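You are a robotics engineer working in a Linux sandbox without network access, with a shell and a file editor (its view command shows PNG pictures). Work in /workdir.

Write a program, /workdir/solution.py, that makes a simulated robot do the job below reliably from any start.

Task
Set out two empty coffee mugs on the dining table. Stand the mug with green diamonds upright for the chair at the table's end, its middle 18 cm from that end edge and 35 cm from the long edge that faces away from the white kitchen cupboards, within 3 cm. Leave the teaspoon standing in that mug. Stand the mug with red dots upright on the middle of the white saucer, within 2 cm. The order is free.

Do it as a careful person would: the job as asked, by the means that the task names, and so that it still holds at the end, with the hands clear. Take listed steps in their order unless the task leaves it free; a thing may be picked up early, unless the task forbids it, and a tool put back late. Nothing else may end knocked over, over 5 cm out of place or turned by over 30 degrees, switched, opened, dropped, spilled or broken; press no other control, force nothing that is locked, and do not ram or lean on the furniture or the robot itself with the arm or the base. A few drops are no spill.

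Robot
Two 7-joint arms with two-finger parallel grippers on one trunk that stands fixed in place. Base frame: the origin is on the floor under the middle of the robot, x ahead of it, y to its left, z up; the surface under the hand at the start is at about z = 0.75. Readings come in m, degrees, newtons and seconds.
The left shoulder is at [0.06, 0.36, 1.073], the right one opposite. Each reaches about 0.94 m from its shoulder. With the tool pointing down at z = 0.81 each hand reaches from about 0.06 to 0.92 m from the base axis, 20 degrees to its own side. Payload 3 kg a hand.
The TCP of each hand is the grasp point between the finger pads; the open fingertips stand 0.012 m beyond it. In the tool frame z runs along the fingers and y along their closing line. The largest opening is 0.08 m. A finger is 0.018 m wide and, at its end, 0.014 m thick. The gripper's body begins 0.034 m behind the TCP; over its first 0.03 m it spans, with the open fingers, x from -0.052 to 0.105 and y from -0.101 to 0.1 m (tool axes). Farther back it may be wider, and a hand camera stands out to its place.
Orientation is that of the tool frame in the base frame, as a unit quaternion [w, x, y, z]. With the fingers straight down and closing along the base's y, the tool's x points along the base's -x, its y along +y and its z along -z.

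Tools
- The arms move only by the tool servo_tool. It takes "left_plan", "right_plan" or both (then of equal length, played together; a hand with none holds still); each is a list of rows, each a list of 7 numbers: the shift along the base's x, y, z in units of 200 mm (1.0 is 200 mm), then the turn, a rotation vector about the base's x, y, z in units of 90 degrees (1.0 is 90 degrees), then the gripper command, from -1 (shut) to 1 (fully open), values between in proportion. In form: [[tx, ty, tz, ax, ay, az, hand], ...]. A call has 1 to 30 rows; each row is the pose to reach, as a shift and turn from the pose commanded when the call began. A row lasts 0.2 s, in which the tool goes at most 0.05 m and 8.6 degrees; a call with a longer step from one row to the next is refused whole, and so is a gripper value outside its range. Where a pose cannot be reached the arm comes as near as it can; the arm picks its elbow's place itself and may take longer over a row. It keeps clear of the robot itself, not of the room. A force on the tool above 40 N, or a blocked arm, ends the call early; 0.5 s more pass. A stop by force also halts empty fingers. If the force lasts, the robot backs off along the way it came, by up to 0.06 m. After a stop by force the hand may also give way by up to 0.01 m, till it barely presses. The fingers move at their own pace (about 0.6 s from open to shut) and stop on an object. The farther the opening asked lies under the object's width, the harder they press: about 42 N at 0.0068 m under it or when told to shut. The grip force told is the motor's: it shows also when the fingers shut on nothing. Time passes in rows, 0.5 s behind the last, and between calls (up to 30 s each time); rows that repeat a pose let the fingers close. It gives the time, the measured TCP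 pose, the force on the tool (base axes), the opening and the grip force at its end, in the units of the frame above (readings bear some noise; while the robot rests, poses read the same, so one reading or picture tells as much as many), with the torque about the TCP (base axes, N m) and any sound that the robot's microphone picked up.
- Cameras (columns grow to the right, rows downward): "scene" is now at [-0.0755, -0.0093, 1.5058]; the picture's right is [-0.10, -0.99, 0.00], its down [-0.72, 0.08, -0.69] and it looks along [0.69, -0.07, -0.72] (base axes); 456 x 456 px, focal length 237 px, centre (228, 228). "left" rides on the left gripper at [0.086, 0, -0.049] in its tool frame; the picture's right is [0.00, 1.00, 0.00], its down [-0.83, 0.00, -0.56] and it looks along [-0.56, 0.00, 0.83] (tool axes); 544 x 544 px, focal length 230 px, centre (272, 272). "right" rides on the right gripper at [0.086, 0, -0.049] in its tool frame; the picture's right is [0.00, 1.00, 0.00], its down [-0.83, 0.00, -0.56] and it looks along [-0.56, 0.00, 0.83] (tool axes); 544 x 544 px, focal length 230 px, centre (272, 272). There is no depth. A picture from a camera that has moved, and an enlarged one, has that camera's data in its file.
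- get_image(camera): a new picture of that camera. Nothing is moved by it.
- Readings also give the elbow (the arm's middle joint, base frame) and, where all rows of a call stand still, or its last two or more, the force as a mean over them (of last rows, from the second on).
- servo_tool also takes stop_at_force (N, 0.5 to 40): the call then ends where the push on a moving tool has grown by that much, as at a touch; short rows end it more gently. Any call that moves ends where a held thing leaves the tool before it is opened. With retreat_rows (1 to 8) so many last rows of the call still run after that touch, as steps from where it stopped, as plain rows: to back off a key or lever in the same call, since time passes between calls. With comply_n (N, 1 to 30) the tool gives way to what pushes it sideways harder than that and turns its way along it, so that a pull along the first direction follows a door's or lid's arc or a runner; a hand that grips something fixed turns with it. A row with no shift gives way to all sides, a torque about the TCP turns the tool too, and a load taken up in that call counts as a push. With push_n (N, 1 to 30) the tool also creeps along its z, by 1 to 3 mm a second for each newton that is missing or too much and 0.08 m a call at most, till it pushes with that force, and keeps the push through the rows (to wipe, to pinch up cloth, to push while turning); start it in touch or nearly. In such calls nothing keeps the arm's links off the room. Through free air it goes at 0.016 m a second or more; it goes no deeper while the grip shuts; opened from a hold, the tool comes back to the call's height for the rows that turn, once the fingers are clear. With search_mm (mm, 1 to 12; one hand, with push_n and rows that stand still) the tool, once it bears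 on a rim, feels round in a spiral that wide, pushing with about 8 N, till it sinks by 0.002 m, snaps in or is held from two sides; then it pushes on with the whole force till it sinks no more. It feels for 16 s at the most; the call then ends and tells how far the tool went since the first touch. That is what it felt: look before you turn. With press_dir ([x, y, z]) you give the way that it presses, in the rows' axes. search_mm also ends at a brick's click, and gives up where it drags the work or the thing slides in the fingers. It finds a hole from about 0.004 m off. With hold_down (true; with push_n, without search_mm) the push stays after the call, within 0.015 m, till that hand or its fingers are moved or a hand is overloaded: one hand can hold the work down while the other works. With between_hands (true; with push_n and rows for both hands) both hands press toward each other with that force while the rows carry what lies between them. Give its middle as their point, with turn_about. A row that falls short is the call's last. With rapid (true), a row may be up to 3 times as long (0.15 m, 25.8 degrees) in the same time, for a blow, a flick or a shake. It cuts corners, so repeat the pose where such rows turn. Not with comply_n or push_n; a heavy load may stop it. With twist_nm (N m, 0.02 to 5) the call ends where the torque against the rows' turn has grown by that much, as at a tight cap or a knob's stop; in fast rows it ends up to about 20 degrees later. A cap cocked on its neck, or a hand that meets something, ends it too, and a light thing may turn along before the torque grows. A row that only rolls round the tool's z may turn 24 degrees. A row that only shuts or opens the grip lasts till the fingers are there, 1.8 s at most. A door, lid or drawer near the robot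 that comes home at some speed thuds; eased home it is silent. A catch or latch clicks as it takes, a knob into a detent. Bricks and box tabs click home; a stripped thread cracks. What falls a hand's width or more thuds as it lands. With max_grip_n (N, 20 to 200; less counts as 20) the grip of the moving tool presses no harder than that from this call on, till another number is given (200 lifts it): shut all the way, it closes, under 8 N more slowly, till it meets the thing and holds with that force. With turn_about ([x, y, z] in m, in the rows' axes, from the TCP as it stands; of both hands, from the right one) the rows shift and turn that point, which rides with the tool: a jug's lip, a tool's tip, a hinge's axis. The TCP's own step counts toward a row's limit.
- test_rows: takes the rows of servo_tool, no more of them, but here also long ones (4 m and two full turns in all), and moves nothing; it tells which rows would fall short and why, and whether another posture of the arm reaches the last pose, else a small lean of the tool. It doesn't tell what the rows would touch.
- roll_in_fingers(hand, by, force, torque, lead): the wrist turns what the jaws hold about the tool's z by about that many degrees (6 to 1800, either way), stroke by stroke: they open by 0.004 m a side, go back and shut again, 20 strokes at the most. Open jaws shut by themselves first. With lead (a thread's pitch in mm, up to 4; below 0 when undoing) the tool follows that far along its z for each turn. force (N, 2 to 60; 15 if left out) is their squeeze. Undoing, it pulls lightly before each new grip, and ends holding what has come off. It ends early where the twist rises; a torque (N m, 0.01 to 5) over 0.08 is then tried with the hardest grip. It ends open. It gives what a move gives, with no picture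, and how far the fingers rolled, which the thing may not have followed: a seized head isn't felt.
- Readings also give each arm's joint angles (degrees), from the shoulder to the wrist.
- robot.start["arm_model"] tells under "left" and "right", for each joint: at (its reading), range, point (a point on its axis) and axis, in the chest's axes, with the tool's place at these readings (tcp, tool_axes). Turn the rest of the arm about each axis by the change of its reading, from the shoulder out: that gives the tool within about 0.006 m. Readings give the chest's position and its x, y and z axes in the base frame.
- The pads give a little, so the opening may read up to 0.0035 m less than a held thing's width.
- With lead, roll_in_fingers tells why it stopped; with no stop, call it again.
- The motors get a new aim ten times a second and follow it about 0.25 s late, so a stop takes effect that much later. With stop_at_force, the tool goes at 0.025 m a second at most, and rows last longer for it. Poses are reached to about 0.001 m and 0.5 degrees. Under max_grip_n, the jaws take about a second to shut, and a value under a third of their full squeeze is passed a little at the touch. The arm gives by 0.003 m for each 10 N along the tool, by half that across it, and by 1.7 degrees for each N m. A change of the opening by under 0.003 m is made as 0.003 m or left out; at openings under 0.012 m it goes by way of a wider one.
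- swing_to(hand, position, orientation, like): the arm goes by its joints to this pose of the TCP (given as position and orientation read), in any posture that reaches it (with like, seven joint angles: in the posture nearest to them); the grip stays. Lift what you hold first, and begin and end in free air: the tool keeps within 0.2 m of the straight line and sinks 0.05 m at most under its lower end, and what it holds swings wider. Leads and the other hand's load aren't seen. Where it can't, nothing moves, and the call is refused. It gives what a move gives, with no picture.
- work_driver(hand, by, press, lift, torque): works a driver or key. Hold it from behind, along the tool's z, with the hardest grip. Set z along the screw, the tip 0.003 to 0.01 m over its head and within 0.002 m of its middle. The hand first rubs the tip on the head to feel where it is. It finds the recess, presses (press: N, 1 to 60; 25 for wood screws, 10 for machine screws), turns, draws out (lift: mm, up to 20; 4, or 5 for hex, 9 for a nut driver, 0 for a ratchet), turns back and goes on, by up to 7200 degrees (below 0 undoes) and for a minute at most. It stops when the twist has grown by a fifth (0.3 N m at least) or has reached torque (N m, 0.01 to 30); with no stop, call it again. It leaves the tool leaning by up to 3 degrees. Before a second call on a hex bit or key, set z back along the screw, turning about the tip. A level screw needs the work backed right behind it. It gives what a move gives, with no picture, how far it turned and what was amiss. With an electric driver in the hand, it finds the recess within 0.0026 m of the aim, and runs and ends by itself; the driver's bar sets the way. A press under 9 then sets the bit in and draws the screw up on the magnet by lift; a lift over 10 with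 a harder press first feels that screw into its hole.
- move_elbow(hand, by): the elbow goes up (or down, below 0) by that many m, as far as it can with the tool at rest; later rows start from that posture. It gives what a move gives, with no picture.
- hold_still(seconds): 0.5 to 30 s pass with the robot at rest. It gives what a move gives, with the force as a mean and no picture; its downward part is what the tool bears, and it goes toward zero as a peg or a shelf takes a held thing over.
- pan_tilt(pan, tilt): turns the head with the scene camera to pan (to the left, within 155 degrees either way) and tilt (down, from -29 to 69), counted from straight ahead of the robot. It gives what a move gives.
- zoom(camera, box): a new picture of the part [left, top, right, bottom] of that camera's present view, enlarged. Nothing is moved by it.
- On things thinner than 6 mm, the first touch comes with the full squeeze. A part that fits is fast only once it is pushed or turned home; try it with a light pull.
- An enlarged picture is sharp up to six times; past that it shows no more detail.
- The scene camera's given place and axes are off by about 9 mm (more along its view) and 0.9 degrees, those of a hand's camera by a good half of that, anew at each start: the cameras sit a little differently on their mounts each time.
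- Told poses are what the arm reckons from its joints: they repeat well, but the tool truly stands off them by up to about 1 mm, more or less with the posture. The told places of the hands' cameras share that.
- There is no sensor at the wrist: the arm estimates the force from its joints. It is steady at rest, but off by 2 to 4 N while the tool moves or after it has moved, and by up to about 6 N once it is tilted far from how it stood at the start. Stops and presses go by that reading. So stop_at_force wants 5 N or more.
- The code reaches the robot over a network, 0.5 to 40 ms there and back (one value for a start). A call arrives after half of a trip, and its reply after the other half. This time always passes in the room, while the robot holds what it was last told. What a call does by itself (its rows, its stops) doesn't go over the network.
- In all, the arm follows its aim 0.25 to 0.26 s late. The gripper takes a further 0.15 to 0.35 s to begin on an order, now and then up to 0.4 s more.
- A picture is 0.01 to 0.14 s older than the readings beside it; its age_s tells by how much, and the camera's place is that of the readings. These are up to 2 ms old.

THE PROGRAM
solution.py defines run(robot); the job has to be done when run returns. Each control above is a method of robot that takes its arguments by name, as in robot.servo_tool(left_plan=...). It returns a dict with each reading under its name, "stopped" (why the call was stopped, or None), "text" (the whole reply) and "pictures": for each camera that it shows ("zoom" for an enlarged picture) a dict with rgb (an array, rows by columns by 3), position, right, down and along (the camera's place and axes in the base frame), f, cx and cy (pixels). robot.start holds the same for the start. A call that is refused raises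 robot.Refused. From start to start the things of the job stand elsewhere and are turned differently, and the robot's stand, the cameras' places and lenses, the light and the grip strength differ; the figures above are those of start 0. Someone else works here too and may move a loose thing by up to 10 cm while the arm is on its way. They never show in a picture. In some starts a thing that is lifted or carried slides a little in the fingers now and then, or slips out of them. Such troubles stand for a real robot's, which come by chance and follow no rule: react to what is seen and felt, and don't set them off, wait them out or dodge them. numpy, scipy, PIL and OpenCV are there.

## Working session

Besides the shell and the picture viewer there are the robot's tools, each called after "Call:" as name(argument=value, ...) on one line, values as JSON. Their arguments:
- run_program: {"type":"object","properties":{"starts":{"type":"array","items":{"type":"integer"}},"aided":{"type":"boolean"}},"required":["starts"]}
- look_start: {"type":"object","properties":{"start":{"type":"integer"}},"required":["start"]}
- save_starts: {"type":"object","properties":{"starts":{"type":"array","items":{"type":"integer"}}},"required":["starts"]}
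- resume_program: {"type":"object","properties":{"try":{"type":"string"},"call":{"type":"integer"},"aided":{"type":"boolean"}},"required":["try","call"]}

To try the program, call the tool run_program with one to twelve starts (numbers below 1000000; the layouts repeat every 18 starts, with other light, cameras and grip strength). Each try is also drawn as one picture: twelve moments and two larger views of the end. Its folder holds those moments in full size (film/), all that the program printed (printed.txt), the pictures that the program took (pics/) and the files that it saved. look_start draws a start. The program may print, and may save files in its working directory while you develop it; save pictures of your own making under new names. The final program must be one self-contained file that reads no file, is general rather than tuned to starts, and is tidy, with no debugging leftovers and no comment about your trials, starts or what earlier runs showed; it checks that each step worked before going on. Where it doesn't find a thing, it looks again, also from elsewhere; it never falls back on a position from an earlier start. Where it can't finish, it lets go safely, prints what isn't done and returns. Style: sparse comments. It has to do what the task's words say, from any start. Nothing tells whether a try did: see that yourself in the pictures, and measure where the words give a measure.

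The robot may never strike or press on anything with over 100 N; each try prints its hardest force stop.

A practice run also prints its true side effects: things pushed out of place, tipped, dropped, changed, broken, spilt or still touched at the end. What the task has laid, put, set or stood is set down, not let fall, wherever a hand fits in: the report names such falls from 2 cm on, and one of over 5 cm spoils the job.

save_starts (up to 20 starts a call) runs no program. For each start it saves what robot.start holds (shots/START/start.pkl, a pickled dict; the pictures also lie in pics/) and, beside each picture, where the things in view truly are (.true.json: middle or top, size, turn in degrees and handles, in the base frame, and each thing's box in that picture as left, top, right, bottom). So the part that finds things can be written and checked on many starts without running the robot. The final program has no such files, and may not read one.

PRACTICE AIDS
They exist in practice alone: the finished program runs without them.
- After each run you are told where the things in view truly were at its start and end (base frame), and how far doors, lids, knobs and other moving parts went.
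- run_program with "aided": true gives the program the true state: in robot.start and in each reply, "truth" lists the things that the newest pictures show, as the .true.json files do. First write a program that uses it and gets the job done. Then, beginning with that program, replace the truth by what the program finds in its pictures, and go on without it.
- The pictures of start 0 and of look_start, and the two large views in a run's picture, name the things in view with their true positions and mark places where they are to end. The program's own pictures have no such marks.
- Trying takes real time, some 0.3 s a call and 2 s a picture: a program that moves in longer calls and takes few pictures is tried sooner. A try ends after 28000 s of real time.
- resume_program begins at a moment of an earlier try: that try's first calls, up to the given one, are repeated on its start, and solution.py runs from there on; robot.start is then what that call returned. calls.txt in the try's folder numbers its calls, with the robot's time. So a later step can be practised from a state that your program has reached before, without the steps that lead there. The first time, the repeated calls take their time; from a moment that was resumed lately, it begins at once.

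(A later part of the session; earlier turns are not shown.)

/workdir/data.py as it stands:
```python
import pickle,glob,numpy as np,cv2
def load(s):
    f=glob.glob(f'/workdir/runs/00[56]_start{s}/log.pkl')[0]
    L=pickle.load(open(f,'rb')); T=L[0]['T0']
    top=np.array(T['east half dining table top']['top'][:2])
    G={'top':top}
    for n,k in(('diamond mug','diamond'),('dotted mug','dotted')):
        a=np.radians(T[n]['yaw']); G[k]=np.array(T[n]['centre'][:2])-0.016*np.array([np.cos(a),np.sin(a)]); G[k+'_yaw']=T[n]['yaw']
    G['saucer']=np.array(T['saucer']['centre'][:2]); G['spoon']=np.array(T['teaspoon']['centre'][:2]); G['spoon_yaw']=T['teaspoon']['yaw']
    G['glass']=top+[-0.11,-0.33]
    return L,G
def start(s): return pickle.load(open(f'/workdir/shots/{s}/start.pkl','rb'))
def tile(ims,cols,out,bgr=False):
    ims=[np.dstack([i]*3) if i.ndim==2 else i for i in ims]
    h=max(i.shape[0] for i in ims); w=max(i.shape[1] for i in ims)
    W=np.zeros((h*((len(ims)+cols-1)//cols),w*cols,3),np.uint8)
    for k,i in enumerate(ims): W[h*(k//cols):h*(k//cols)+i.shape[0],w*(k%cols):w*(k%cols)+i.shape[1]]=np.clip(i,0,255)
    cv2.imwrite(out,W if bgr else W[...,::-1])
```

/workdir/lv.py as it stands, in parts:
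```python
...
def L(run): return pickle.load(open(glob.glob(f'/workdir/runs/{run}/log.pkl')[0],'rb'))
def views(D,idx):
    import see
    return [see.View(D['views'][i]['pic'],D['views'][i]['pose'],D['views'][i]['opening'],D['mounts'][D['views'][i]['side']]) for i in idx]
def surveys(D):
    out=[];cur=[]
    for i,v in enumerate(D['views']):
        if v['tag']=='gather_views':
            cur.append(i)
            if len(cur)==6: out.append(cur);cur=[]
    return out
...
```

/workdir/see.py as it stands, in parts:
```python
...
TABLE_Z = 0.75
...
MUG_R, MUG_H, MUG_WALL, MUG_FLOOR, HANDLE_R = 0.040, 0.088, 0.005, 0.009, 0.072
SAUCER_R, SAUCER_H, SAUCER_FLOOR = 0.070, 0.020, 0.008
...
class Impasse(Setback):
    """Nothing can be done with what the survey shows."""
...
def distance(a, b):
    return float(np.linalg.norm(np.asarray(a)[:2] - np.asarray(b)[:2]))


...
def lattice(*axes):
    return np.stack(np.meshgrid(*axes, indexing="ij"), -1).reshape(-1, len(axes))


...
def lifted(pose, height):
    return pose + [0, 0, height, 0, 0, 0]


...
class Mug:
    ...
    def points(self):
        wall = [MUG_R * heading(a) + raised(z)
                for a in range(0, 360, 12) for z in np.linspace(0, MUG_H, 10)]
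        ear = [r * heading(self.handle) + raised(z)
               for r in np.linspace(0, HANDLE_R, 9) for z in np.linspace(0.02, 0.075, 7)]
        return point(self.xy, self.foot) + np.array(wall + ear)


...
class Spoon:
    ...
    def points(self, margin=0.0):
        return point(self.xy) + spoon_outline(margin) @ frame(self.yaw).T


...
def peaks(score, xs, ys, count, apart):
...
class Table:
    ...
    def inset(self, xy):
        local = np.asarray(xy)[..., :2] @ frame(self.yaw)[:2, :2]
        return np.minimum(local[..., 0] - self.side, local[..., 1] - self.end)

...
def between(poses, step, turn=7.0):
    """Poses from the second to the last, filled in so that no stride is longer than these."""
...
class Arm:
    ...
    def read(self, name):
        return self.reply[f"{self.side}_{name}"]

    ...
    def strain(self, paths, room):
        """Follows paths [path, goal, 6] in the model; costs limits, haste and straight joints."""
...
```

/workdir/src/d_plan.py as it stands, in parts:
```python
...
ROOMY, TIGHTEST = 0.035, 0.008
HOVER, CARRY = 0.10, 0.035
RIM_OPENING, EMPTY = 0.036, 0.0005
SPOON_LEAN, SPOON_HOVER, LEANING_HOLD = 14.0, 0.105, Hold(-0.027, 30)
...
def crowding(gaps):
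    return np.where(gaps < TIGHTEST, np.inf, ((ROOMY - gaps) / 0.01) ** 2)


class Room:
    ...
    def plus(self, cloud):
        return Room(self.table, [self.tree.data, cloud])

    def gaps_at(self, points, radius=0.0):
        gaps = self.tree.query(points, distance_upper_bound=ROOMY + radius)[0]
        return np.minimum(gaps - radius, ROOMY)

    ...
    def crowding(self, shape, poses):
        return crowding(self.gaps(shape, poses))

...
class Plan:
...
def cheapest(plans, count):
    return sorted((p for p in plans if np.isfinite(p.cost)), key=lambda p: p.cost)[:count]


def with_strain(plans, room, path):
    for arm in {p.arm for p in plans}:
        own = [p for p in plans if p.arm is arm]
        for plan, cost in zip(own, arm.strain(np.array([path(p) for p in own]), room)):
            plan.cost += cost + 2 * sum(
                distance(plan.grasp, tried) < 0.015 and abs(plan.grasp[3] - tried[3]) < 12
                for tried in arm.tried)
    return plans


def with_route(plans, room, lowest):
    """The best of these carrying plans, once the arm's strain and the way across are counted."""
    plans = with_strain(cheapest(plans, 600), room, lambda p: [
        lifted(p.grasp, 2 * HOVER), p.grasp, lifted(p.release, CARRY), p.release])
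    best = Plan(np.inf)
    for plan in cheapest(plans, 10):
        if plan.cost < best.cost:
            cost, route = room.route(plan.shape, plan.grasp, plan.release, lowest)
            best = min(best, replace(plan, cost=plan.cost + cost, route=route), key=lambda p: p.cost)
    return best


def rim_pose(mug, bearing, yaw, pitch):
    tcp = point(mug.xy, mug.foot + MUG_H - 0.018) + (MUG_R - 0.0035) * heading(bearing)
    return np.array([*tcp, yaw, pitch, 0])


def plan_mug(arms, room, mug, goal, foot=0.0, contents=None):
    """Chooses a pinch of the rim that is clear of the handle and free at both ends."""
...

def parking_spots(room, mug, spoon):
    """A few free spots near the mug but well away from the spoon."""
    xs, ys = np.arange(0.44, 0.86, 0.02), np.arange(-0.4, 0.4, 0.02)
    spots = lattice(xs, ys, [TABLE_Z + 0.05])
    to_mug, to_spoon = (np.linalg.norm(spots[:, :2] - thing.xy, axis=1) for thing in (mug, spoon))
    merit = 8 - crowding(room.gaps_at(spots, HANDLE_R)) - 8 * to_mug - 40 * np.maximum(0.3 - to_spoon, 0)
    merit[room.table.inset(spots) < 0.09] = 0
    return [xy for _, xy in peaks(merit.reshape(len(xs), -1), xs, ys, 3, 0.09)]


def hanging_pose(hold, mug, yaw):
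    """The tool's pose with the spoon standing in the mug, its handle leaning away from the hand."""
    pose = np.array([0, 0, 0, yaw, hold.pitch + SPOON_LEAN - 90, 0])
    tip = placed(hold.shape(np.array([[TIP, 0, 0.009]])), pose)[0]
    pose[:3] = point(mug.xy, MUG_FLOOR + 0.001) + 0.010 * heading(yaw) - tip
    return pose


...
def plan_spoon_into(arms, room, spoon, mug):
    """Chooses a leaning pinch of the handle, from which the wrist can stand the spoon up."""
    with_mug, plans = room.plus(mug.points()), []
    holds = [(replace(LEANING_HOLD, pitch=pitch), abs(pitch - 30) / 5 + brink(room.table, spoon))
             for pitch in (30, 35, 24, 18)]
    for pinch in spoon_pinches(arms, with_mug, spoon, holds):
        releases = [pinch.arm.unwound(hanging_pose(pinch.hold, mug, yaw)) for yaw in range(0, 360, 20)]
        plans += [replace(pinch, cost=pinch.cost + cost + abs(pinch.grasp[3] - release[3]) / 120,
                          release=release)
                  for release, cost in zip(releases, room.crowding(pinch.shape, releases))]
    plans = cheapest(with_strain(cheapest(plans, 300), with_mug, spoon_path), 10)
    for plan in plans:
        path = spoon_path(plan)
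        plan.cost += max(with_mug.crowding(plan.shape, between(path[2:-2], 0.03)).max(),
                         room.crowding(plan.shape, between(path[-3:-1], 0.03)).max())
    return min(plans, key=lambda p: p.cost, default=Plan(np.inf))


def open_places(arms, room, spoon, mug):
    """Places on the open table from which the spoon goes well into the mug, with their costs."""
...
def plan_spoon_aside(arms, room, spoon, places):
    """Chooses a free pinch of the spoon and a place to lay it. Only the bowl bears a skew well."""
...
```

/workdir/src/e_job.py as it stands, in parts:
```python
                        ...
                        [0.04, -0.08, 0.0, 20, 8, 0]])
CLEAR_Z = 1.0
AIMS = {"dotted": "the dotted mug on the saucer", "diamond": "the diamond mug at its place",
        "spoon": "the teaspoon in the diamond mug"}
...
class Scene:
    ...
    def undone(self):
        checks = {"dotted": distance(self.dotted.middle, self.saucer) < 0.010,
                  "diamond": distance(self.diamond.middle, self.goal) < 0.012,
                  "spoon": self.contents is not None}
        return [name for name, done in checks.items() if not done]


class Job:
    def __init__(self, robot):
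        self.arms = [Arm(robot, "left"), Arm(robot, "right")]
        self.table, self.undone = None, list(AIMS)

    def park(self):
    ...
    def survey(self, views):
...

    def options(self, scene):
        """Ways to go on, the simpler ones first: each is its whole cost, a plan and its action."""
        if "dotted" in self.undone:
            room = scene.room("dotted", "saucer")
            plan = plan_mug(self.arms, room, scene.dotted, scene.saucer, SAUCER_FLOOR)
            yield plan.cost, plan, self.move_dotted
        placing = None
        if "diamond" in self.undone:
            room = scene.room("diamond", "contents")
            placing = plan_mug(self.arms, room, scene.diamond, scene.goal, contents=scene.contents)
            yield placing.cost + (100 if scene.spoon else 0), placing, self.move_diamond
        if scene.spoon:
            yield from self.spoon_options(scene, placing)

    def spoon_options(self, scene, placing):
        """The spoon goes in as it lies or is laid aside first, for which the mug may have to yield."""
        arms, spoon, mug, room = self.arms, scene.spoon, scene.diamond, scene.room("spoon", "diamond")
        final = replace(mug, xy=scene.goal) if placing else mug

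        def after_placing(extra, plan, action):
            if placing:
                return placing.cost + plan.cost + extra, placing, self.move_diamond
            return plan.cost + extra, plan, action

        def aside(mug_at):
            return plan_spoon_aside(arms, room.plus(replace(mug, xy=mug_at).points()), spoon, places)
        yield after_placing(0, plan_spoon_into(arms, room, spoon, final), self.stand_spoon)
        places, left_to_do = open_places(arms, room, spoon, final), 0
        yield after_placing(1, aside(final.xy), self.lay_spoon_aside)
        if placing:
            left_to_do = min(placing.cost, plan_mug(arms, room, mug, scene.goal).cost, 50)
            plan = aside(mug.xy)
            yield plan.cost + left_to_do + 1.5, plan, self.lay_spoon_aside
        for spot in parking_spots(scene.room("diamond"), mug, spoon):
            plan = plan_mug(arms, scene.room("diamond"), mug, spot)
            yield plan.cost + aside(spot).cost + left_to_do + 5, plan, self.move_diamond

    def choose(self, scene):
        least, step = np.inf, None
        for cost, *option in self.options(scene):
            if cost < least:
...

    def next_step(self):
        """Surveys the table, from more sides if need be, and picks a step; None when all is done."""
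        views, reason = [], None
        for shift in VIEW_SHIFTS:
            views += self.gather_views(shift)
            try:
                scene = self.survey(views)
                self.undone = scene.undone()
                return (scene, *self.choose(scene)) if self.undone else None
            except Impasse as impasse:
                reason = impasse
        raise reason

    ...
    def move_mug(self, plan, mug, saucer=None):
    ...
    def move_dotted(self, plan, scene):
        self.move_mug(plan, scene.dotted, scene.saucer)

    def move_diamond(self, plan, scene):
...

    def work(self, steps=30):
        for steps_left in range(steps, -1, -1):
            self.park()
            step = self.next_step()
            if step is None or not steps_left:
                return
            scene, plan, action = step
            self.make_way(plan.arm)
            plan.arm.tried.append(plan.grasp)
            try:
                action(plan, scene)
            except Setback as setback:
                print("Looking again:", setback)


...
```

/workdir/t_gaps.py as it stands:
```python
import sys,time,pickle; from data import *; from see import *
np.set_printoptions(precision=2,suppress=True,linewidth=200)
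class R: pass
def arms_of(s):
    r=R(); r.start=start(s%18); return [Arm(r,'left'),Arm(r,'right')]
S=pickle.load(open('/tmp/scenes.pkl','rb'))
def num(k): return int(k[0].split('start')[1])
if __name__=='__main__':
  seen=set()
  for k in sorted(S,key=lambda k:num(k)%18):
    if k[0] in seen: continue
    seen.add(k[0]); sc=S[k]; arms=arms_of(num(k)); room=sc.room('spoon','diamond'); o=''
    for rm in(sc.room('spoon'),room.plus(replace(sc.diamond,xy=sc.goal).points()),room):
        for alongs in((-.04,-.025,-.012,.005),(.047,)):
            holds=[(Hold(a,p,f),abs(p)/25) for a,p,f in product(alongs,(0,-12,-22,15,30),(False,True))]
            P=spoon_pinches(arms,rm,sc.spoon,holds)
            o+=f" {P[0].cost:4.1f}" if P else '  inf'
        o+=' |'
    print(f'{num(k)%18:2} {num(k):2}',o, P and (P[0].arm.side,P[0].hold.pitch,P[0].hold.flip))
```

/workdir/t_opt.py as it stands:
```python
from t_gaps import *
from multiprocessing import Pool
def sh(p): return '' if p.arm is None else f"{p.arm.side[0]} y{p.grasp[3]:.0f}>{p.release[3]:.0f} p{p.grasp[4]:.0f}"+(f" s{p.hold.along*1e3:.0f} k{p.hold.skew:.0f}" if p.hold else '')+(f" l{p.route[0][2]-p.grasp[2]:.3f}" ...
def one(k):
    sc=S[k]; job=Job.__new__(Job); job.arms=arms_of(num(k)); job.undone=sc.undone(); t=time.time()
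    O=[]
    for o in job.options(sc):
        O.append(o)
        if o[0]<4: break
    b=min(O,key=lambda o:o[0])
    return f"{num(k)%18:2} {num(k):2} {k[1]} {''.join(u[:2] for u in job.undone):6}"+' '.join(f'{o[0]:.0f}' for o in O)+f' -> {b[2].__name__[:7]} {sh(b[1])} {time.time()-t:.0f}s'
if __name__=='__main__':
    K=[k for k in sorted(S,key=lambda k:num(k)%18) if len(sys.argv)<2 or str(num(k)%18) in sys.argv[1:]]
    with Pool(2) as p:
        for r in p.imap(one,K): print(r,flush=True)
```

View /workdir/runs/018_start63/film.png

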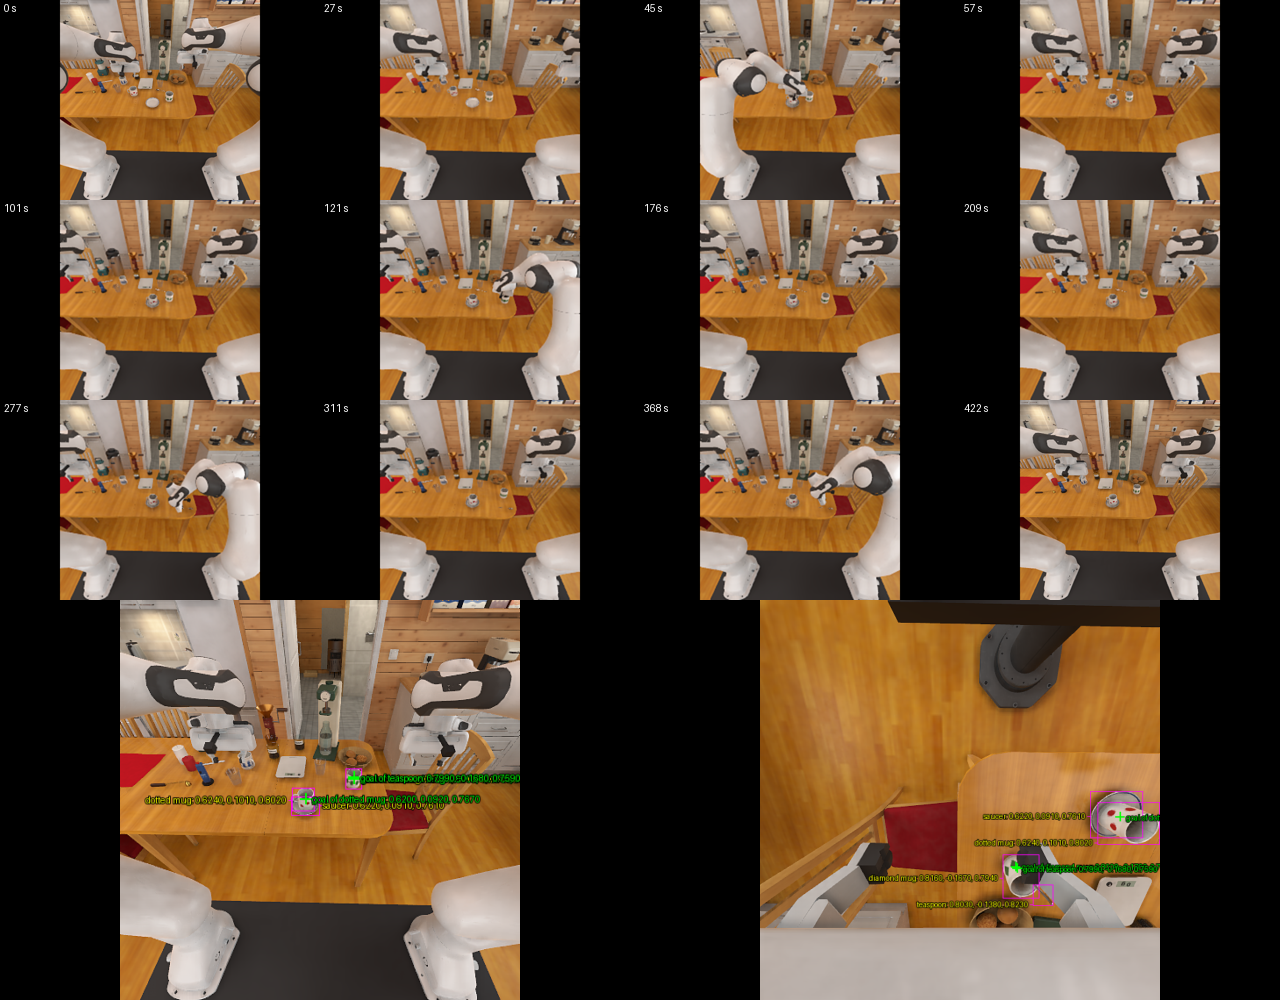

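View /workdir/runs/018_start39/film.png

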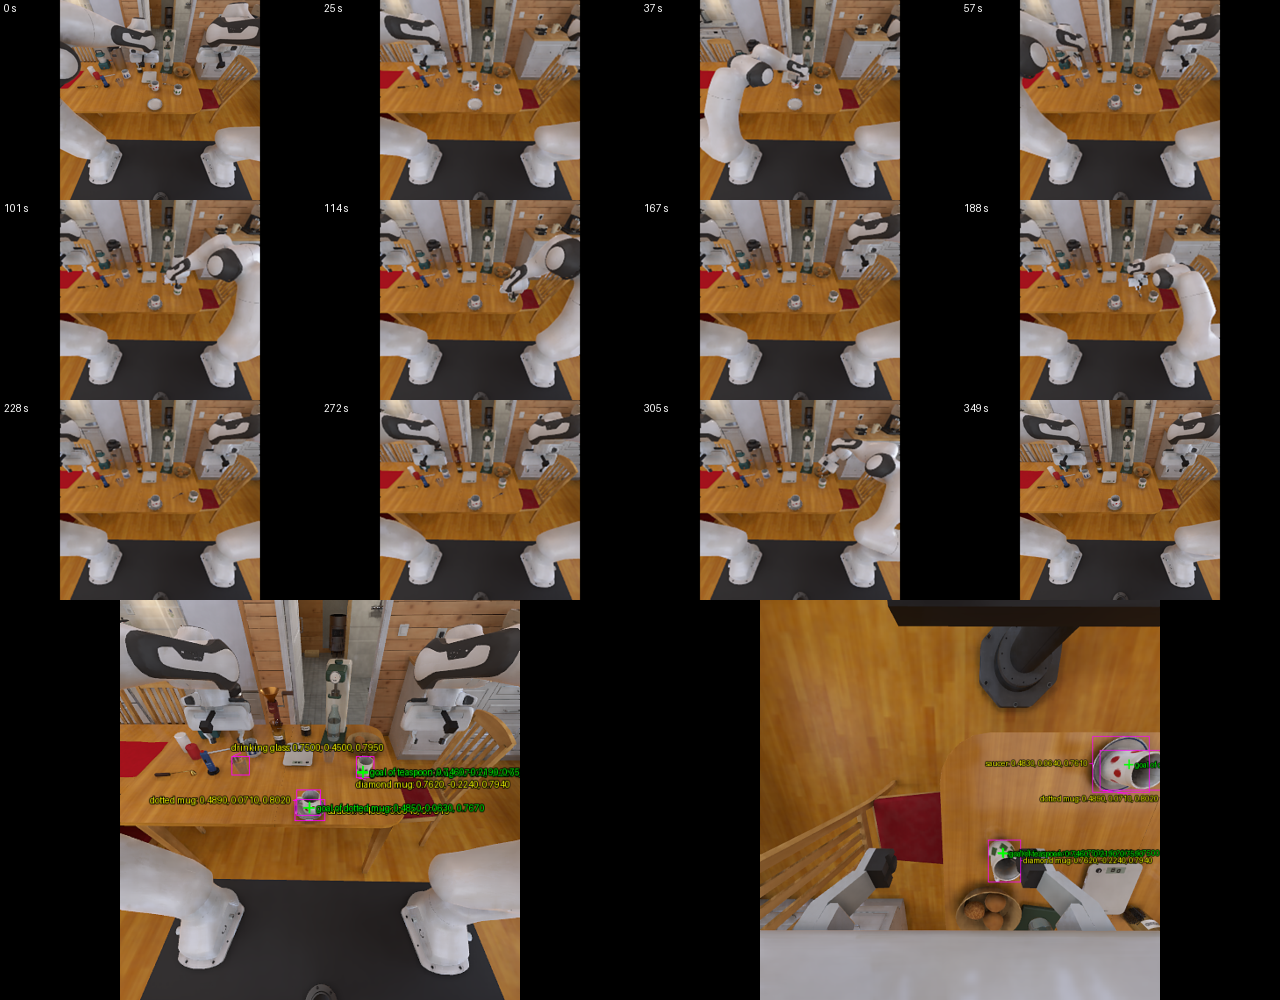

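```bash
cd /workdir && cat > /tmp/a.py <<'E'
from lv import *
import sys
D=L(sys.argv[1])
last=None
for i,v in enumerate(D['views']):
    for t in v['truth'] or []:
        if t['name']=='teaspoon':
            s=(tuple(np.round(t['centre'],3)),round(t['yaw']),t.get('tilt'))
            if s!=last: print(i,v['tag'],s)
            last=s
E
PYTHONPATH=. python3 /tmp/a.py 018_start39; echo; PYTHONPATH=. python3 /tmp/a.py 018_start36; python3 - <<'E'
from lv import *
D=L('018_start39'); print(len(D['views'])); print(D['views'][-2]['truth'])
E
```

```text
48
[{'name': 'diamond mug', 'centre': [0.762, -0.224, 0.794], 'size': [0.111, 0.079, 0.088], 'yaw': -18.0, 'tilt': 0, 'foot_top_z': [0.75, 0.838]}, {'name': 'east half dining table top', 'top': [0.96, 0.3, 0.75], 'size': [1.24, 0.56], 'yaw': -90.0}, {'name': 'teaspoon', 'centre': [0.731, -0.195, 0.823], 'size': [0.14, 0.029, 0.014], 'yaw': -60.0, 'tilt': 75, 'foot_top_z': [0.754, 0.893], 'handles': [[0.729, -0.19, 0.842]]}, {'name': 'dotted mug', 'centre': [0.489, 0.071, 0.802], 'size': [0.111, 0.079, 0.088], 'yaw': 82.0, 'tilt': 0, 'foot_top_z': [0.758, 0.846]}, {'name': 'saucer', 'centre': [0.483, 0.064, 0.761], 'size': [0.136, 0.138, 0.022], 'yaw': 140.0, 'tilt': 0, 'foot_top_z': [0.75, 0.772]}, {'name': 'drinking glass', 'centre': [0.85, -0.03, 0.795], 'size': [0.072, 0.072, 0.09], 'yaw': -90.0, 'tilt': 0, 'foot_top_z': [0.75, 0.84]}, {'name': 'soda maker head', 'centre': [1.044, -0.06, 1.047], 'handles': [[1.005, -0.052, 1.048]], 'moves': 'slides', 'axis': [0.0, 0.0, -1.0], 'now': 0.0002, 'shut_open': [0.0, 0.052]}, {'name': 'kitchen scale tare button', 'centre': [0.814, 0.095, 0.769], 'handles': [[0.814, 0.095, 0.771]], 'moves': 'slides', 'axis': [0.0, 0.0, -1.0], 'now': -0.0, 'shut_open': [0.0, 0.002]}, {'name': 'cardamom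 bun', 'centre': [0.939, -0.227, 0.775], 'corners': [[0.974, -0.229, 0.777], [0.939, -0.191, 0.776], [0.905, -0.23, 0.774], [0.94, -0.261, 0.774]], 'top_z': 0.796}, {'name': 'drinking glass', 'centre': [0.75, 0.45, 0.795], 'size': [0.072, 0.072, 0.09], 'yaw': -90.0, 'tilt': 0, 'foot_top_z': [0.75, 0.84]}, {'name': 'soda bottle', 'centre': [1.056, -0.062, 0.873], 'size': [0.078, 0.079, 0.214], 'yaw': -100.0, 'tilt': 0, 'foot_top_z': [0.766, 0.98]}]Traceback (most recent call last):
  File "/tmp/a.py", line 1, in <module>
    from lv import *
  File "/workdir/lv.py", line 2, in <module>
    from data import tile
  File "/workdir/data.py", line 1, in <module>
    import pickle,glob,numpy as np,cv2
ModuleNotFoundError: No module named 'cv2'
Traceback (most recent call last):
  File "/tmp/a.py", line 1, in <module>
    from lv import *
  File "/workdir/lv.py", line 2, in <module>
    from data import tile
  File "/workdir/data.py", line 1, in <module>
    import pickle,glob,numpy as np,cv2
ModuleNotFoundError: No module named 'cv2'
```

```bash
cd /workdir && cat > t_sp3.py <<'E'
from lv import *
import sys
for r in sys.argv[2:]:
  D=L(r); print(r)
  last=None
  for i,v in enumerate(D['views']):
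    for t in v['truth'] or []:
        if t['name']==sys.argv[1]:
            s=([float(x) for x in t['centre']],round(t['yaw']),t.get('tilt'))
            if s!=last: print(' ',i,v['tag'],s)
            last=s
E
python3 t_sp3.py teaspoon 018_start36 018_start58 018_start49; for s in 36 58 49; do cat runs/018_start$s/printed.txt | cut -c1-200; done
```

```text
018_start36
  0 gather_views ([0.753, -0.03, 0.757], -77, 0)
  25 gather_views ([0.51, -0.238, 0.757], -87, 0)
  49 gather_views ([0.544, -0.101, 0.757], -86, 18)
  57 gather_views ([0.54, -0.098, 0.757], -83, 13)
  65 gather_views ([0.515, -0.203, 0.757], -65, 13)
  73 stand_spoon ([0.732, -0.143, 0.932], -72, 78)
  74 gather_views ([0.731, -0.145, 0.822], -64, 72)
018_start58
  0 gather_views ([0.745, -0.056, 0.757], 96, 0)
  25 gather_views ([0.554, -0.246, 0.757], -49, 13)
  32 pick ([0.598, -0.292, 0.757], -48, 13)
  41 stand_spoon ([0.725, -0.206, 0.932], -51, 77)
  42 gather_views ([0.731, -0.199, 0.822], -75, 74)
018_start49
  0 gather_views ([0.7, 0.103, 0.757], 87, 0)
  25 gather_views ([0.6, 0.239, 0.757], 100, 0)
  33 gather_views ([0.667, -0.073, 0.757], 99, 0)
  49 gather_views ([0.651, -0.071, 0.757], 79, 0)
  57 gather_views ([0.514, -0.199, 0.757], -54, 5)
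  73 stand_spoon ([0.684, -0.148, 0.934], -58, 76)
  74 gather_views ([0.684, -0.148, 0.823], -54, 77)
dotte 0l; diamo 0l; lay_s 10r; diamo 0r; lay_s 4l; Looking again: the thing has moved
stand 3r; Looking again: stopped in row 5 (right hand): the held thing left the tool; the commanded pose is now the measured one
lay_s 3l; Looking again: stopped in row 3 (left hand): the held thing left the tool; the commanded pose is now the measured one
lay_s 3l; stand 2r; Done.
dotte 1l; diamo 0r; lay_s 9l; stand 2r; Looking again: the spoon is not where it was seen
stand 5r; Done.
dotte 0l; diamo 0r; lay_s 12l; stand 4l; Looking again: stopped in row 14 (left hand): the held thing left the tool; the commanded pose is now the measured one
diamo 1r; lay_s 4l; Looking again: stopped in row 1 (left hand): the held thing left the tool; the commanded pose is now the measured one
lay_s 4l; diamo 0r; stand 1r; Done.
```

```bash
cd /workdir && cp -r src /tmp/src_v18 && python3 - <<'E'
import re
p='src/d_plan.py'; s=open(p).read()
old=s[s.index("def with_route"):s.index("def rim_pose")]
new='''def with_route(plans, room, lowest):
    """The best of these carrying plans, once the arm's strain and the way across are counted."""
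    plans = with_strain(cheapest(plans, 600), room, lambda p: [
        lifted(p.grasp, 2 * HOVER), p.grasp, lifted(p.release, CARRY), p.release])
    best = Plan(np.inf)
    for plan in cheapest(plans, 12):
        if plan.cost >= best.cost:
            break
        cost, route = room.route(plan.shape, plan.grasp, plan.release, lowest)
        if route:
            cost += plan.arm.strain(np.array([[lifted(plan.grasp, 2 * HOVER), *route]]), room)[0] / 3
            best = least([best, replace(plan, cost=plan.cost + cost, route=route)])
    return best


'''
s=s.replace(old,new)
s=s.replace('''def with_strain(''','''def least(plans):
    return min(plans, key=lambda p: p.cost, default=Plan(np.inf))


def with_strain(''')
s=s.replace("return min(plans, key=lambda p: p.cost, default=Plan(np.inf))\n\n\ndef open_places","return least(plans)\n\n\ndef open_places")
old=s[s.index("def parking_spots"):s.index("def hanging_pose")]
new='''def free_spots(room, near, shunned):
    """A few free spots for a mug, near one place but well away from another."""
    xs, ys = np.arange(0.44, 0.86, 0.02), np.arange(-0.4, 0.4, 0.02)
    spots = lattice(xs, ys, [TABLE_Z + 0.05])
    to_near, to_shunned = (np.linalg.norm(spots[:, :2] - xy, axis=1) for xy in (near, shunned))
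    merit = 8 - crowding(room.gaps_at(spots, HANDLE_R)) - 8 * to_near
    merit -= 40 * np.maximum(0.3 - to_shunned, 0)
    merit[(room.table.inset(spots) < 0.09) | (to_shunned < 0.15)] = 0
    return [xy for _, xy in peaks(merit.reshape(len(xs), -1), xs, ys, 3, 0.09)]


def plan_journey(arms, room, mug, goal, foot=0.0, contents=None):
    """Like plan_mug; where one hand cannot go all the way, the plan ends at a stop between."""
    plans = [plan_mug(arms, room, mug, goal, foot, contents)]
    if plans[0].cost > 8:
        for stop in free_spots(room, (mug.xy + goal) / 2, goal):
            first = plan_mug(arms, room, mug, stop, 0.0, contents)
            second = plan_mug(arms, room, Mug(stop, mug.handle), goal, foot)
            plans.append(replace(first, cost=first.cost + second.cost + 6))
    return least(plans)


'''
s=s.replace(old,new)
open(p,'w').write(s)

p='src/e_job.py'; s=open(p).read()
old=s[s.index("    def options(self"):s.index("    def next_step")]
new='''    def options(self, scene):
        """Ways to go on, the simpler ones first: each is its whole cost, a plan and its action."""
        if "dotted" in self.undone:
            room = scene.room("dotted", "saucer")
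            plan = plan_journey(self.arms, room, scene.dotted, scene.saucer, SAUCER_FLOOR)
            yield plan.cost, plan, self.move_dotted
        placing = None
        if "diamond" in self.undone:
            room = scene.room("diamond", "contents")
            placing = plan_journey(self.arms, room, scene.diamond, scene.goal, contents=scene.contents)
            yield placing.cost + (100 if scene.spoon else 0), placing, self.move_diamond
        if scene.spoon:
            yield from self.spoon_options(scene, placing)

    def spoon_options(self, scene, placing):
        """The spoon goes in as it lies or is laid aside first, for which the mug may have to yield."""
        arms, spoon, mug, room = self.arms, scene.spoon, scene.diamond, scene.room("spoon", "diamond")
        final, detour = replace(mug, xy=scene.goal) if placing else mug, 2 + self.steps_taken / 2

        def after_placing(extra, plan, action):
            if placing:
                return placing.cost + plan.cost + extra, placing, self.move_diamond
            return plan.cost + extra, plan, action

        def aside(mug_at):
            return plan_spoon_aside(arms, room.plus(replace(mug, xy=mug_at).points()), spoon, places)

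        def placing_from(mug_at):
            return plan_journey(arms, room, replace(mug, xy=mug_at), scene.goal).cost
        yield after_placing(0, plan_spoon_into(arms, room, spoon, final), self.stand_spoon)
        places = open_places(arms, room, spoon, final)
        yield after_placing(detour, aside(final.xy), self.lay_spoon_aside)
        if placing:
            plan = aside(mug.xy)
            yield plan.cost + placing_from(mug.xy) + detour + 0.5, plan, self.lay_spoon_aside
        for spot in free_spots(scene.room("diamond"), mug.xy, spoon.xy):
            plan = plan_mug(arms, scene.room("diamond"), mug, spot)
            later = aside(spot).cost + placing_from(spot)
            yield plan.cost + later + 3 * detour, plan, self.move_diamond

    def choose(self, scene):
        lowest, step = np.inf, None
        for cost, *option in self.options(scene):
            if cost < lowest:
                lowest, step = cost, option
            if lowest < 5:
                break
        if step is None:
            raise Impasse("no free way was found" if scene.spoon else "the teaspoon was not found")
        return step

'''
s=s.replace(old,new)
s=s.replace("self.table, self.undone = None, list(AIMS)","self.table, self.undone, self.steps_taken = None, list(AIMS), 0")
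s=s.replace('''        self.move_mug(plan, scene.dotted, scene.saucer)
''','''        onto_saucer = distance(plan.release, scene.saucer) < SAUCER_R
        self.move_mug(plan, scene.dotted, scene.saucer if onto_saucer else None)
''')
s=s.replace('''    def work(self, steps=30):
        for steps_left in range(steps, -1, -1):
            self.park()
            step = self.next_step()
            if step is None or not steps_left:
                return
''','''    def work(self):
        while True:
            self.park()
            step = self.next_step()
            if step is None or self.steps_taken == MOST_STEPS:
                return
            self.steps_taken += 1
''')
s=s.replace("CLEAR_Z = 1.0\n","CLEAR_Z, MOST_STEPS = 1.0, 30\n")
open(p,'w').write(s)
E
./build.sh && sed -i 's/job.undone=sc.undone();/job.undone=sc.undone(); job.steps_taken=1;/; s/if o\[0\]<4/if o[0]<5/' t_opt.py && cat > t_one.py <<'E'
from t_gaps import *
from lv import *
from t_opt import sh
def one(r,k,steps=2):
    D=L(r); idx=surveys(D)[k]; job=Job.__new__(Job); job.table=None
    sc=job.survey(views(D,idx)); job.arms=arms_of(num((r,))); job.undone=sc.undone(); job.steps_taken=steps
    print(r,k,job.undone,'dia',sc.diamond.xy,'spoon',sc.spoon); t=time.time()
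    for o in job.options(sc): print(f'  {o[0]:.1f} {o[2].__name__} {sh(o[1])} {time.time()-t:.0f}s',flush=True)
if __name__=='__main__':
    for a in sys.argv[1:]:
        r,k=a.split(':'); one(r,int(k),int(k))
E
nproc; (python3 t_one.py 018_start45:1 018_start45:2 018_start45:5 > /tmp/o1 & python3 t_one.py 018_start63:1 018_start63:2 018_start72:1 > /tmp/o2; wait; cat /tmp/o1 /tmp/o2)
```

```text
2
018_start45 1 ['diamond', 'spoon'] dia [ 0.68 -0.08] spoon Spoon(xy=array([0.82, 0.  ]), yaw=np.float64(76.5))
  100.0 move_diamond r y0>0 p0 l0.035 to[ 0.8  -0.21] 1s
  inf move_diamond r y0>0 p0 l0.035 to[ 0.8  -0.21] 1s
  inf move_diamond r y0>0 p0 l0.035 to[ 0.8  -0.21] 3s
  inf lay_spoon_aside  4s
  46.5 move_diamond r y0>0 p0 l0.035 to[ 0.56 -0.2 ] 9s
  24.8 move_diamond r y-20>-20 p0 l0.035 to[ 0.63 -0.21] 15s
  42.2 move_diamond l y-20>-20 p0 l0.035 to[0.67 0.29] 38s
018_start45 2 ['diamond', 'spoon'] dia [0.66 0.26] spoon Spoon(xy=array([0.82, 0.  ]), yaw=np.float64(76.5))
  116.3 move_diamond l y8>8 p0 l0.035 to[0.61 0.32] 13s
  inf move_diamond l y8>8 p0 l0.035 to[0.61 0.32] 13s
  inf move_diamond l y8>8 p0 l0.035 to[0.61 0.32] 14s
  33.7 lay_spoon_aside r y-104>120 p30 s-40 k0 l0.018 to[ 0.54 -0.17] 28s
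  39.3 move_diamond l y8>8 p0 l0.035 to[0.65 0.3 ] 43s
  52.4 move_diamond l y-12>-12 p0 l0.035 to[0.56 0.3 ] 66s
  39.3 move_diamond l y8>8 p0 l0.035 to[0.65 0.4 ] 81s
018_start45 5 ['diamond', 'spoon'] dia [0.66 0.26] spoon Spoon(xy=array([ 0.68, -0.16]), yaw=np.float64(301.5))
  116.2 move_diamond l y8>8 p0 l0.035 to[0.61 0.32] 11s
  16.6 move_diamond l y8>8 p0 l0.035 to[0.61 0.32] 11s
  22.0 move_diamond l y8>8 p0 l0.035 to[0.61 0.32] 14s
  21.5 lay_spoon_aside r y122>120 p0 s47 k0 l0.018 to[ 0.7 -0.2] 29s
  30.0 move_diamond l y8>8 p0 l0.035 to[0.65 0.3 ] 44s
  inf move_diamond l y-12>-12 p0 l0.035 to[0.56 0.3 ] 68s
  30.0 move_diamond l y8>8 p0 l0.035 to[0.65 0.4 ] 83s
018_start63 1 ['diamond', 'spoon'] dia [ 0.68 -0.08] spoon Spoon(xy=array([0.82, 0.01]), yaw=np.float64(75.75))
  103.2 move_diamond r y0>0 p0 l0.035 to[ 0.8  -0.21] 6s
  inf move_diamond r y0>0 p0 l0.035 to[ 0.8  -0.21] 6s
  inf move_diamond r y0>0 p0 l0.035 to[ 0.8  -0.21] 7s
  inf lay_spoon_aside  13s
  57.1 move_diamond r y0>0 p0 l0.035 to[ 0.58 -0.22] 20s
  37.7 move_diamond r y-20>-20 p0 l0.035 to[ 0.67 -0.21] 33s
  67.9 move_diamond r y0>0 p0 l0.035 to[ 0.56 -0.12] 40s
018_start63 2 ['diamond', 'spoon'] dia [ 0.66 -0.24] spoon Spoon(xy=array([0.82, 0.01]), yaw=np.float64(75.75))
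  100.0 move_diamond r y4>4 p0 l0.035 to[ 0.8  -0.14] 1s
  inf move_diamond r y4>4 p0 l0.035 to[ 0.8  -0.14] 1s
  inf move_diamond r y4>4 p0 l0.035 to[ 0.8  -0.14] 3s
  25.0 lay_spoon_aside r y-104>120 p30 s-40 k0 l0.043 to[ 0.54 -0.09] 12s
  28.6 move_diamond r y4>4 p0 l0.035 to[ 0.63 -0.2 ] 19s
  50.0 move_diamond r y4>4 p0 l0.035 to[ 0.55 -0.14] 23s
  27.7 move_diamond r y4>4 p0 l0.035 to[ 0.73 -0.2 ] 32s
018_start72 1 ['diamond', 'spoon'] dia [ 0.57 -0.19] spoon Spoon(xy=array([ 0.75, -0.03]), yaw=np.float64(283.5))
  100.4 move_diamond r y-4>-4 p0 l0.035 to[ 0.75 -0.21] 2s
  inf move_diamond r y-4>-4 p0 l0.035 to[ 0.75 -0.21] 2s
  65.5 move_diamond r y-4>-4 p0 l0.035 to[ 0.75 -0.21] 10s
  41.5 lay_spoon_aside r y164>120 p30 s47 k60 l0.125 to[0.54 0.16] 20s
  45.8 move_diamond r y-4>-4 p0 l0.035 to[ 0.55 -0.3 ] 31s
  50.4 move_diamond r y-4>-4 p0 l0.125 to[0.49 0.16] 64s
  31.7 move_diamond r y-44>-44 p0 l0.060 to[0.57 0.21] 83s
```

```bash
cd /workdir && cat > t_first.py <<'E'
from t_gaps import *
from lv import *
from t_opt import sh
from multiprocessing import Pool
def one(r):
    D=L(r); idx=surveys(D)[0]; job=Job.__new__(Job); job.table=None
    sc=job.survey(views(D,idx)); arms=arms_of(num((r,)))
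    after=replace(sc,dotted=Mug(sc.saucer,sc.dotted.handle,SAUCER_FLOOR))
    final=replace(sc.diamond,xy=sc.goal); o=f"{r} L{num((r,))%18}"
    into=plan_spoon_into(arms,after.room('spoon','diamond'),sc.spoon,final)
    o+=f" into {into.cost:.1f}"
    if into.cost<4: return o
    places=open_places(arms,after.room('spoon','diamond'),sc.spoon,final)
    for nm,s in(('before',sc),('after',after)):
        for nm2,m in(('dia0',sc.diamond),('dia1',final)):
            p=plan_spoon_aside(arms,s.room('spoon','diamond').plus(m.points()),sc.spoon,places)
            o+=f"\n   {nm} {nm2} {p.cost:.1f} {sh(p)}"
    return o
if __name__=='__main__':
    with Pool(2) as p:
        for o in p.imap(one,sys.argv[1:]): print(o,flush=True)
E
ls runs | tr '\n' ' '; python3 t_first.py 018_start36 018_start72 018_start45 018_start63 018_start39 018_start49 018_start58
```

```text
002_start15 003_start0 004_start0 005_start0 005_start1 005_start2 005_start3 005_start4 005_start5 005_start6 005_start7 005_start8 006_start10 006_start11 006_start12 006_start13 006_start14 006_start15 006_start16 006_start17 006_start9 007_start4 008_start22 008_start4 008_start40 009_start5 010_start5 011_start1 011_start10 011_start2 011_start4 011_start6 011_start8 012_start0 012_start11 012_start12 012_start13 012_start3 012_start9 013_start2 014_start14 014_start15 014_start16 014_start18 014_start21 014_start27 014_start31 014_start7 015_start17 015_start18 015_start27 015_start31 015_start36 015_start39 015_start45 015_start49 015_start58 015_start63 015_start72 015_start81 016_start2 017_start2 018_start36 018_start39 018_start45 018_start49 018_start58 018_start63 018_start72 018_start81 018_start36 L0 into inf
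   before dia0 26.9 r y74>40 p-12 s47 k-30 l0.043 to[0.52 0.21]
   before dia1 27.2 r y124>120 p30 s-40 k20 l0.043 to[ 0.62 -0.17]
   after dia0 36.3 r y74>120 p-12 s47 k-30 l0.125 to[ 0.54 -0.28]
   after dia1 34.8 r y144>120 p30 s3 k40 l0.043 to[ 0.52 -0.24]
018_start72 L0 into inf
   before dia0 27.5 r y74>40 p-12 s47 k-30 l0.043 to[0.52 0.21]
   before dia1 31.1 r y144>120 p30 s-25 k40 l0.043 to[ 0.63 -0.18]
   after dia0 45.7 r y164>120 p30 s47 k60 l0.125 to[0.54 0.16]
   after dia1 45.4 r y64>120 p-22 s-12 k-40 l0.043 to[ 0.51 -0.23]
018_start45 L9 into inf
   before dia0 inf 
   before dia1 inf 
   after dia0 inf 
   after dia1 inf 
018_start63 L9 into inf
   before dia0 inf 
   before dia1 inf 
   after dia0 inf 
   after dia1 inf 
018_start39 L3 into inf
   before dia0 52.0 r y79>-60 p-22 s3 k0 l0.125 to[0.52 0.2 ]
   before dia1 25.7 r y-101>80 p15 s-25 k0 l0.018 to[ 0.56 -0.26]
   after dia0 42.8 r y79>-60 p-22 s3 k0 l0.125 to[ 0.68 -0.  ]
   after dia1 25.7 r y-101>80 p15 s-25 k0 l0.018 to[ 0.56 -0.26]
018_start49 L13 into inf
   before dia0 33.3 l y86>100 p15 s3 k0 l0.018 to[0.64 0.04]
   before dia1 16.1 l y86>-60 p15 s3 k0 l0.043 to[ 0.52 -0.2 ]
   after dia0 12.2 l y86>100 p30 s-25 k0 l0.018 to[0.6  0.22]
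   after dia1 12.2 l y86>100 p30 s-25 k0 l0.018 to[0.6  0.22]
018_start58 L4 into inf
   before dia0 16.1 r y214>120 p15 s47 k-60 l0.043 to[0.54 0.16]
   before dia1 7.1 l y-146>-240 p30 s47 k-60 l0.018 to[ 0.58 -0.28]
   after dia0 28.7 r y124>-60 p15 s47 k30 l0.125 to[ 0.66 -0.28]
   after dia1 8.1 l y-146>-240 p30 s47 k-60 l0.018 to[ 0.58 -0.28]
```

```bash
cd /workdir && python3 - <<'E'
p='src/d_plan.py'; s=open(p).read()
s=s.replace("peaks(merit.reshape(len(xs), -1), xs, ys, 3, 0.09)","peaks(merit.reshape(len(xs), -1), xs, ys, 6, 0.08)")
s=s.replace("free_spots(room, (mug.xy + goal) / 2, goal):","free_spots(room, BETWEEN_HANDS, goal)[:4]:")
s=s.replace("HOVER, CARRY = 0.10, 0.035\n","HOVER, CARRY, BETWEEN_HANDS = 0.10, 0.035, (0.5, 0.0)\n")
open(p,'w').write(s)
p='src/e_job.py'; s=open(p).read()
s=s.replace('''
        def placing_from(mug_at):
            return plan_journey(arms, room, replace(mug, xy=mug_at), scene.goal).cost
''','')
s=s.replace('''            plan = aside(mug.xy)
            yield plan.cost + placing_from(mug.xy) + detour + 0.5, plan, self.lay_spoon_aside
''','''            plan, later = aside(mug.xy), plan_journey(arms, room, mug, scene.goal).cost
            yield plan.cost + later + detour + 0.5, plan, self.lay_spoon_aside
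''')
s=s.replace('''            later = aside(spot).cost + placing_from(spot)
            yield plan.cost + later + 3 * detour, plan, self.move_diamond
''','''            cost = plan.cost + plan_mug(arms, room, replace(mug, xy=spot), scene.goal).cost
            if cost < 10:
                yield cost + aside(spot).cost + 3 * detour, plan, self.move_diamond
''')
open(p,'w').write(s)
E
./build.sh; (python3 t_one.py 018_start45:1 018_start45:5 018_start36:1 018_start39:1 > /tmp/o1 & python3 t_one.py 018_start63:1 018_start72:1 018_start49:1 > /tmp/o2; wait; cat /tmp/o1 /tmp/o2)
```

```text
018_start45 1 ['diamond', 'spoon'] dia [ 0.68 -0.08] spoon Spoon(xy=array([0.82, 0.  ]), yaw=np.float64(76.5))
  100.0 move_diamond r y0>0 p0 l0.035 to[ 0.8  -0.21] 1s
  inf move_diamond r y0>0 p0 l0.035 to[ 0.8  -0.21] 1s
  inf move_diamond r y0>0 p0 l0.035 to[ 0.8  -0.21] 3s
  inf lay_spoon_aside  4s
  46.5 move_diamond r y0>0 p0 l0.035 to[ 0.56 -0.2 ] 9s
  24.8 move_diamond r y-20>-20 p0 l0.035 to[ 0.63 -0.21] 14s
  28.6 move_diamond r y0>0 p0 l0.035 to[ 0.56 -0.12] 18s
  25.1 move_diamond r y-20>-20 p0 l0.035 to[ 0.71 -0.21] 26s
018_start45 5 ['diamond', 'spoon'] dia [0.66 0.26] spoon Spoon(xy=array([ 0.68, -0.16]), yaw=np.float64(301.5))
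  114.6 move_diamond l y-32>-62 p0 l0.060 to[ 0.59 -0.04] 20s
  15.0 move_diamond l y-32>-62 p0 l0.060 to[ 0.59 -0.04] 20s
  20.3 move_diamond l y-32>-62 p0 l0.060 to[ 0.59 -0.04] 23s
  15.8 lay_spoon_aside r y122>120 p0 s47 k0 l0.018 to[ 0.7 -0.2] 47s
018_start36 1 ['diamond', 'spoon'] dia [ 0.57 -0.19] spoon Spoon(xy=array([ 0.75, -0.03]), yaw=np.float64(283.5))
  100.0 move_diamond r y0>0 p0 l0.035 to[ 0.75 -0.13] 1s
  inf move_diamond r y0>0 p0 l0.035 to[ 0.75 -0.13] 1s
  35.2 move_diamond r y0>0 p0 l0.035 to[ 0.75 -0.13] 6s
  36.3 lay_spoon_aside r y74>120 p-12 s47 k-30 l0.125 to[ 0.54 -0.28] 15s
  33.3 move_diamond l y0>0 p0 l0.035 to[ 0.52 -0.18] 25s
  27.2 move_diamond l y0>0 p0 l0.035 to[ 0.49 -0.1 ] 35s
  34.9 move_diamond r y0>0 p0 l0.035 to[ 0.6 -0.2] 45s
  21.5 move_diamond r y-20>-20 p0 l0.035 to[0.51 0.23] 58s
  23.4 move_diamond l y-40>-40 p0 l0.035 to[0.6  0.25] 73s
018_start39 1 ['diamond', 'spoon'] dia [ 0.65 -0.16] spoon Spoon(xy=array([ 0.77, -0.08]), yaw=np.float64(78.75))
  100.0 move_diamond r y0>0 p0 l0.035 to[ 0.75 -0.19] 1s
  inf move_diamond r y0>0 p0 l0.035 to[ 0.75 -0.19] 1s
  inf move_diamond r y0>0 p0 l0.035 to[ 0.75 -0.19] 3s
  inf lay_spoon_aside  5s
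  19.5 move_diamond l y0>0 p0 l0.035 to[ 0.49 -0.18] 10s
  17.1 move_diamond r y0>0 p0 l0.035 to[ 0.56 -0.26] 19s
  23.1 move_diamond r y-40>-40 p0 l0.035 to[ 0.52 -0.11] 30s
  14.9 move_diamond r y0>0 p0 l0.035 to[0.62 0.14] 34s
  28.7 move_diamond r y0>0 p0 l0.035 to[ 0.58 -0.18] 49s
018_start63 1 ['diamond', 'spoon'] dia [ 0.68 -0.08] spoon Spoon(xy=array([0.82, 0.01]), yaw=np.float64(75.75))
  103.2 move_diamond r y0>0 p0 l0.035 to[ 0.8  -0.21] 5s
  inf move_diamond r y0>0 p0 l0.035 to[ 0.8  -0.21] 5s
  inf move_diamond r y0>0 p0 l0.035 to[ 0.8  -0.21] 7s
  inf lay_spoon_aside  13s
  57.1 move_diamond r y0>0 p0 l0.035 to[ 0.58 -0.22] 19s
  34.1 move_diamond r y-20>-20 p0 l0.035 to[ 0.65 -0.21] 31s
  33.5 move_diamond r y0>0 p0 l0.035 to[ 0.56 -0.3 ] 40s
  58.9 move_diamond r y0>0 p0 l0.035 to[ 0.56 -0.14] 47s
  35.7 move_diamond r y-20>-20 p0 l0.035 to[ 0.73 -0.21] 66s
018_start72 1 ['diamond', 'spoon'] dia [ 0.57 -0.19] spoon Spoon(xy=array([ 0.75, -0.03]), yaw=np.float64(283.5))
  100.4 move_diamond r y-4>-4 p0 l0.035 to[ 0.75 -0.21] 2s
  inf move_diamond r y-4>-4 p0 l0.035 to[ 0.75 -0.21] 2s
  65.5 move_diamond r y-4>-4 p0 l0.035 to[ 0.75 -0.21] 10s
  41.5 lay_spoon_aside r y164>120 p30 s47 k60 l0.125 to[0.54 0.16] 19s
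  45.8 move_diamond r y-4>-4 p0 l0.035 to[ 0.55 -0.3 ] 30s
  45.8 move_diamond r y-24>-24 p0 l0.035 to[ 0.62 -0.27] 40s
018_start49 1 ['diamond', 'spoon'] dia [ 0.56 -0.13] spoon Spoon(xy=array([0.7, 0.1]), yaw=np.float64(86.25))
  100.0 move_diamond r y0>0 p0 l0.035 to[ 0.7  -0.21] 1s
  inf move_diamond r y0>0 p0 l0.035 to[ 0.7  -0.21] 1s
  15.0 move_diamond r y0>0 p0 l0.035 to[ 0.7  -0.21] 4s
  15.5 lay_spoon_aside l y86>100 p30 s-25 k0 l0.018 to[0.6  0.22] 8s
  20.0 move_diamond l y0>0 p0 l0.035 to[ 0.54 -0.2 ] 12s
  20.1 move_diamond r y-20>-20 p0 l0.035 to[ 0.63 -0.17] 16s
  20.2 move_diamond l y0>0 p0 l0.035 to[ 0.46 -0.16] 21s
  20.1 move_diamond l y-20>-20 p0 l0.035 to[ 0.55 -0.21] 25s
  20.7 move_diamond l y0>0 p0 l0.035 to[ 0.46 -0.24] 30s
  20.1 move_diamond r y-20>-20 p0 l0.035 to[ 0.71 -0.17] 34s
```

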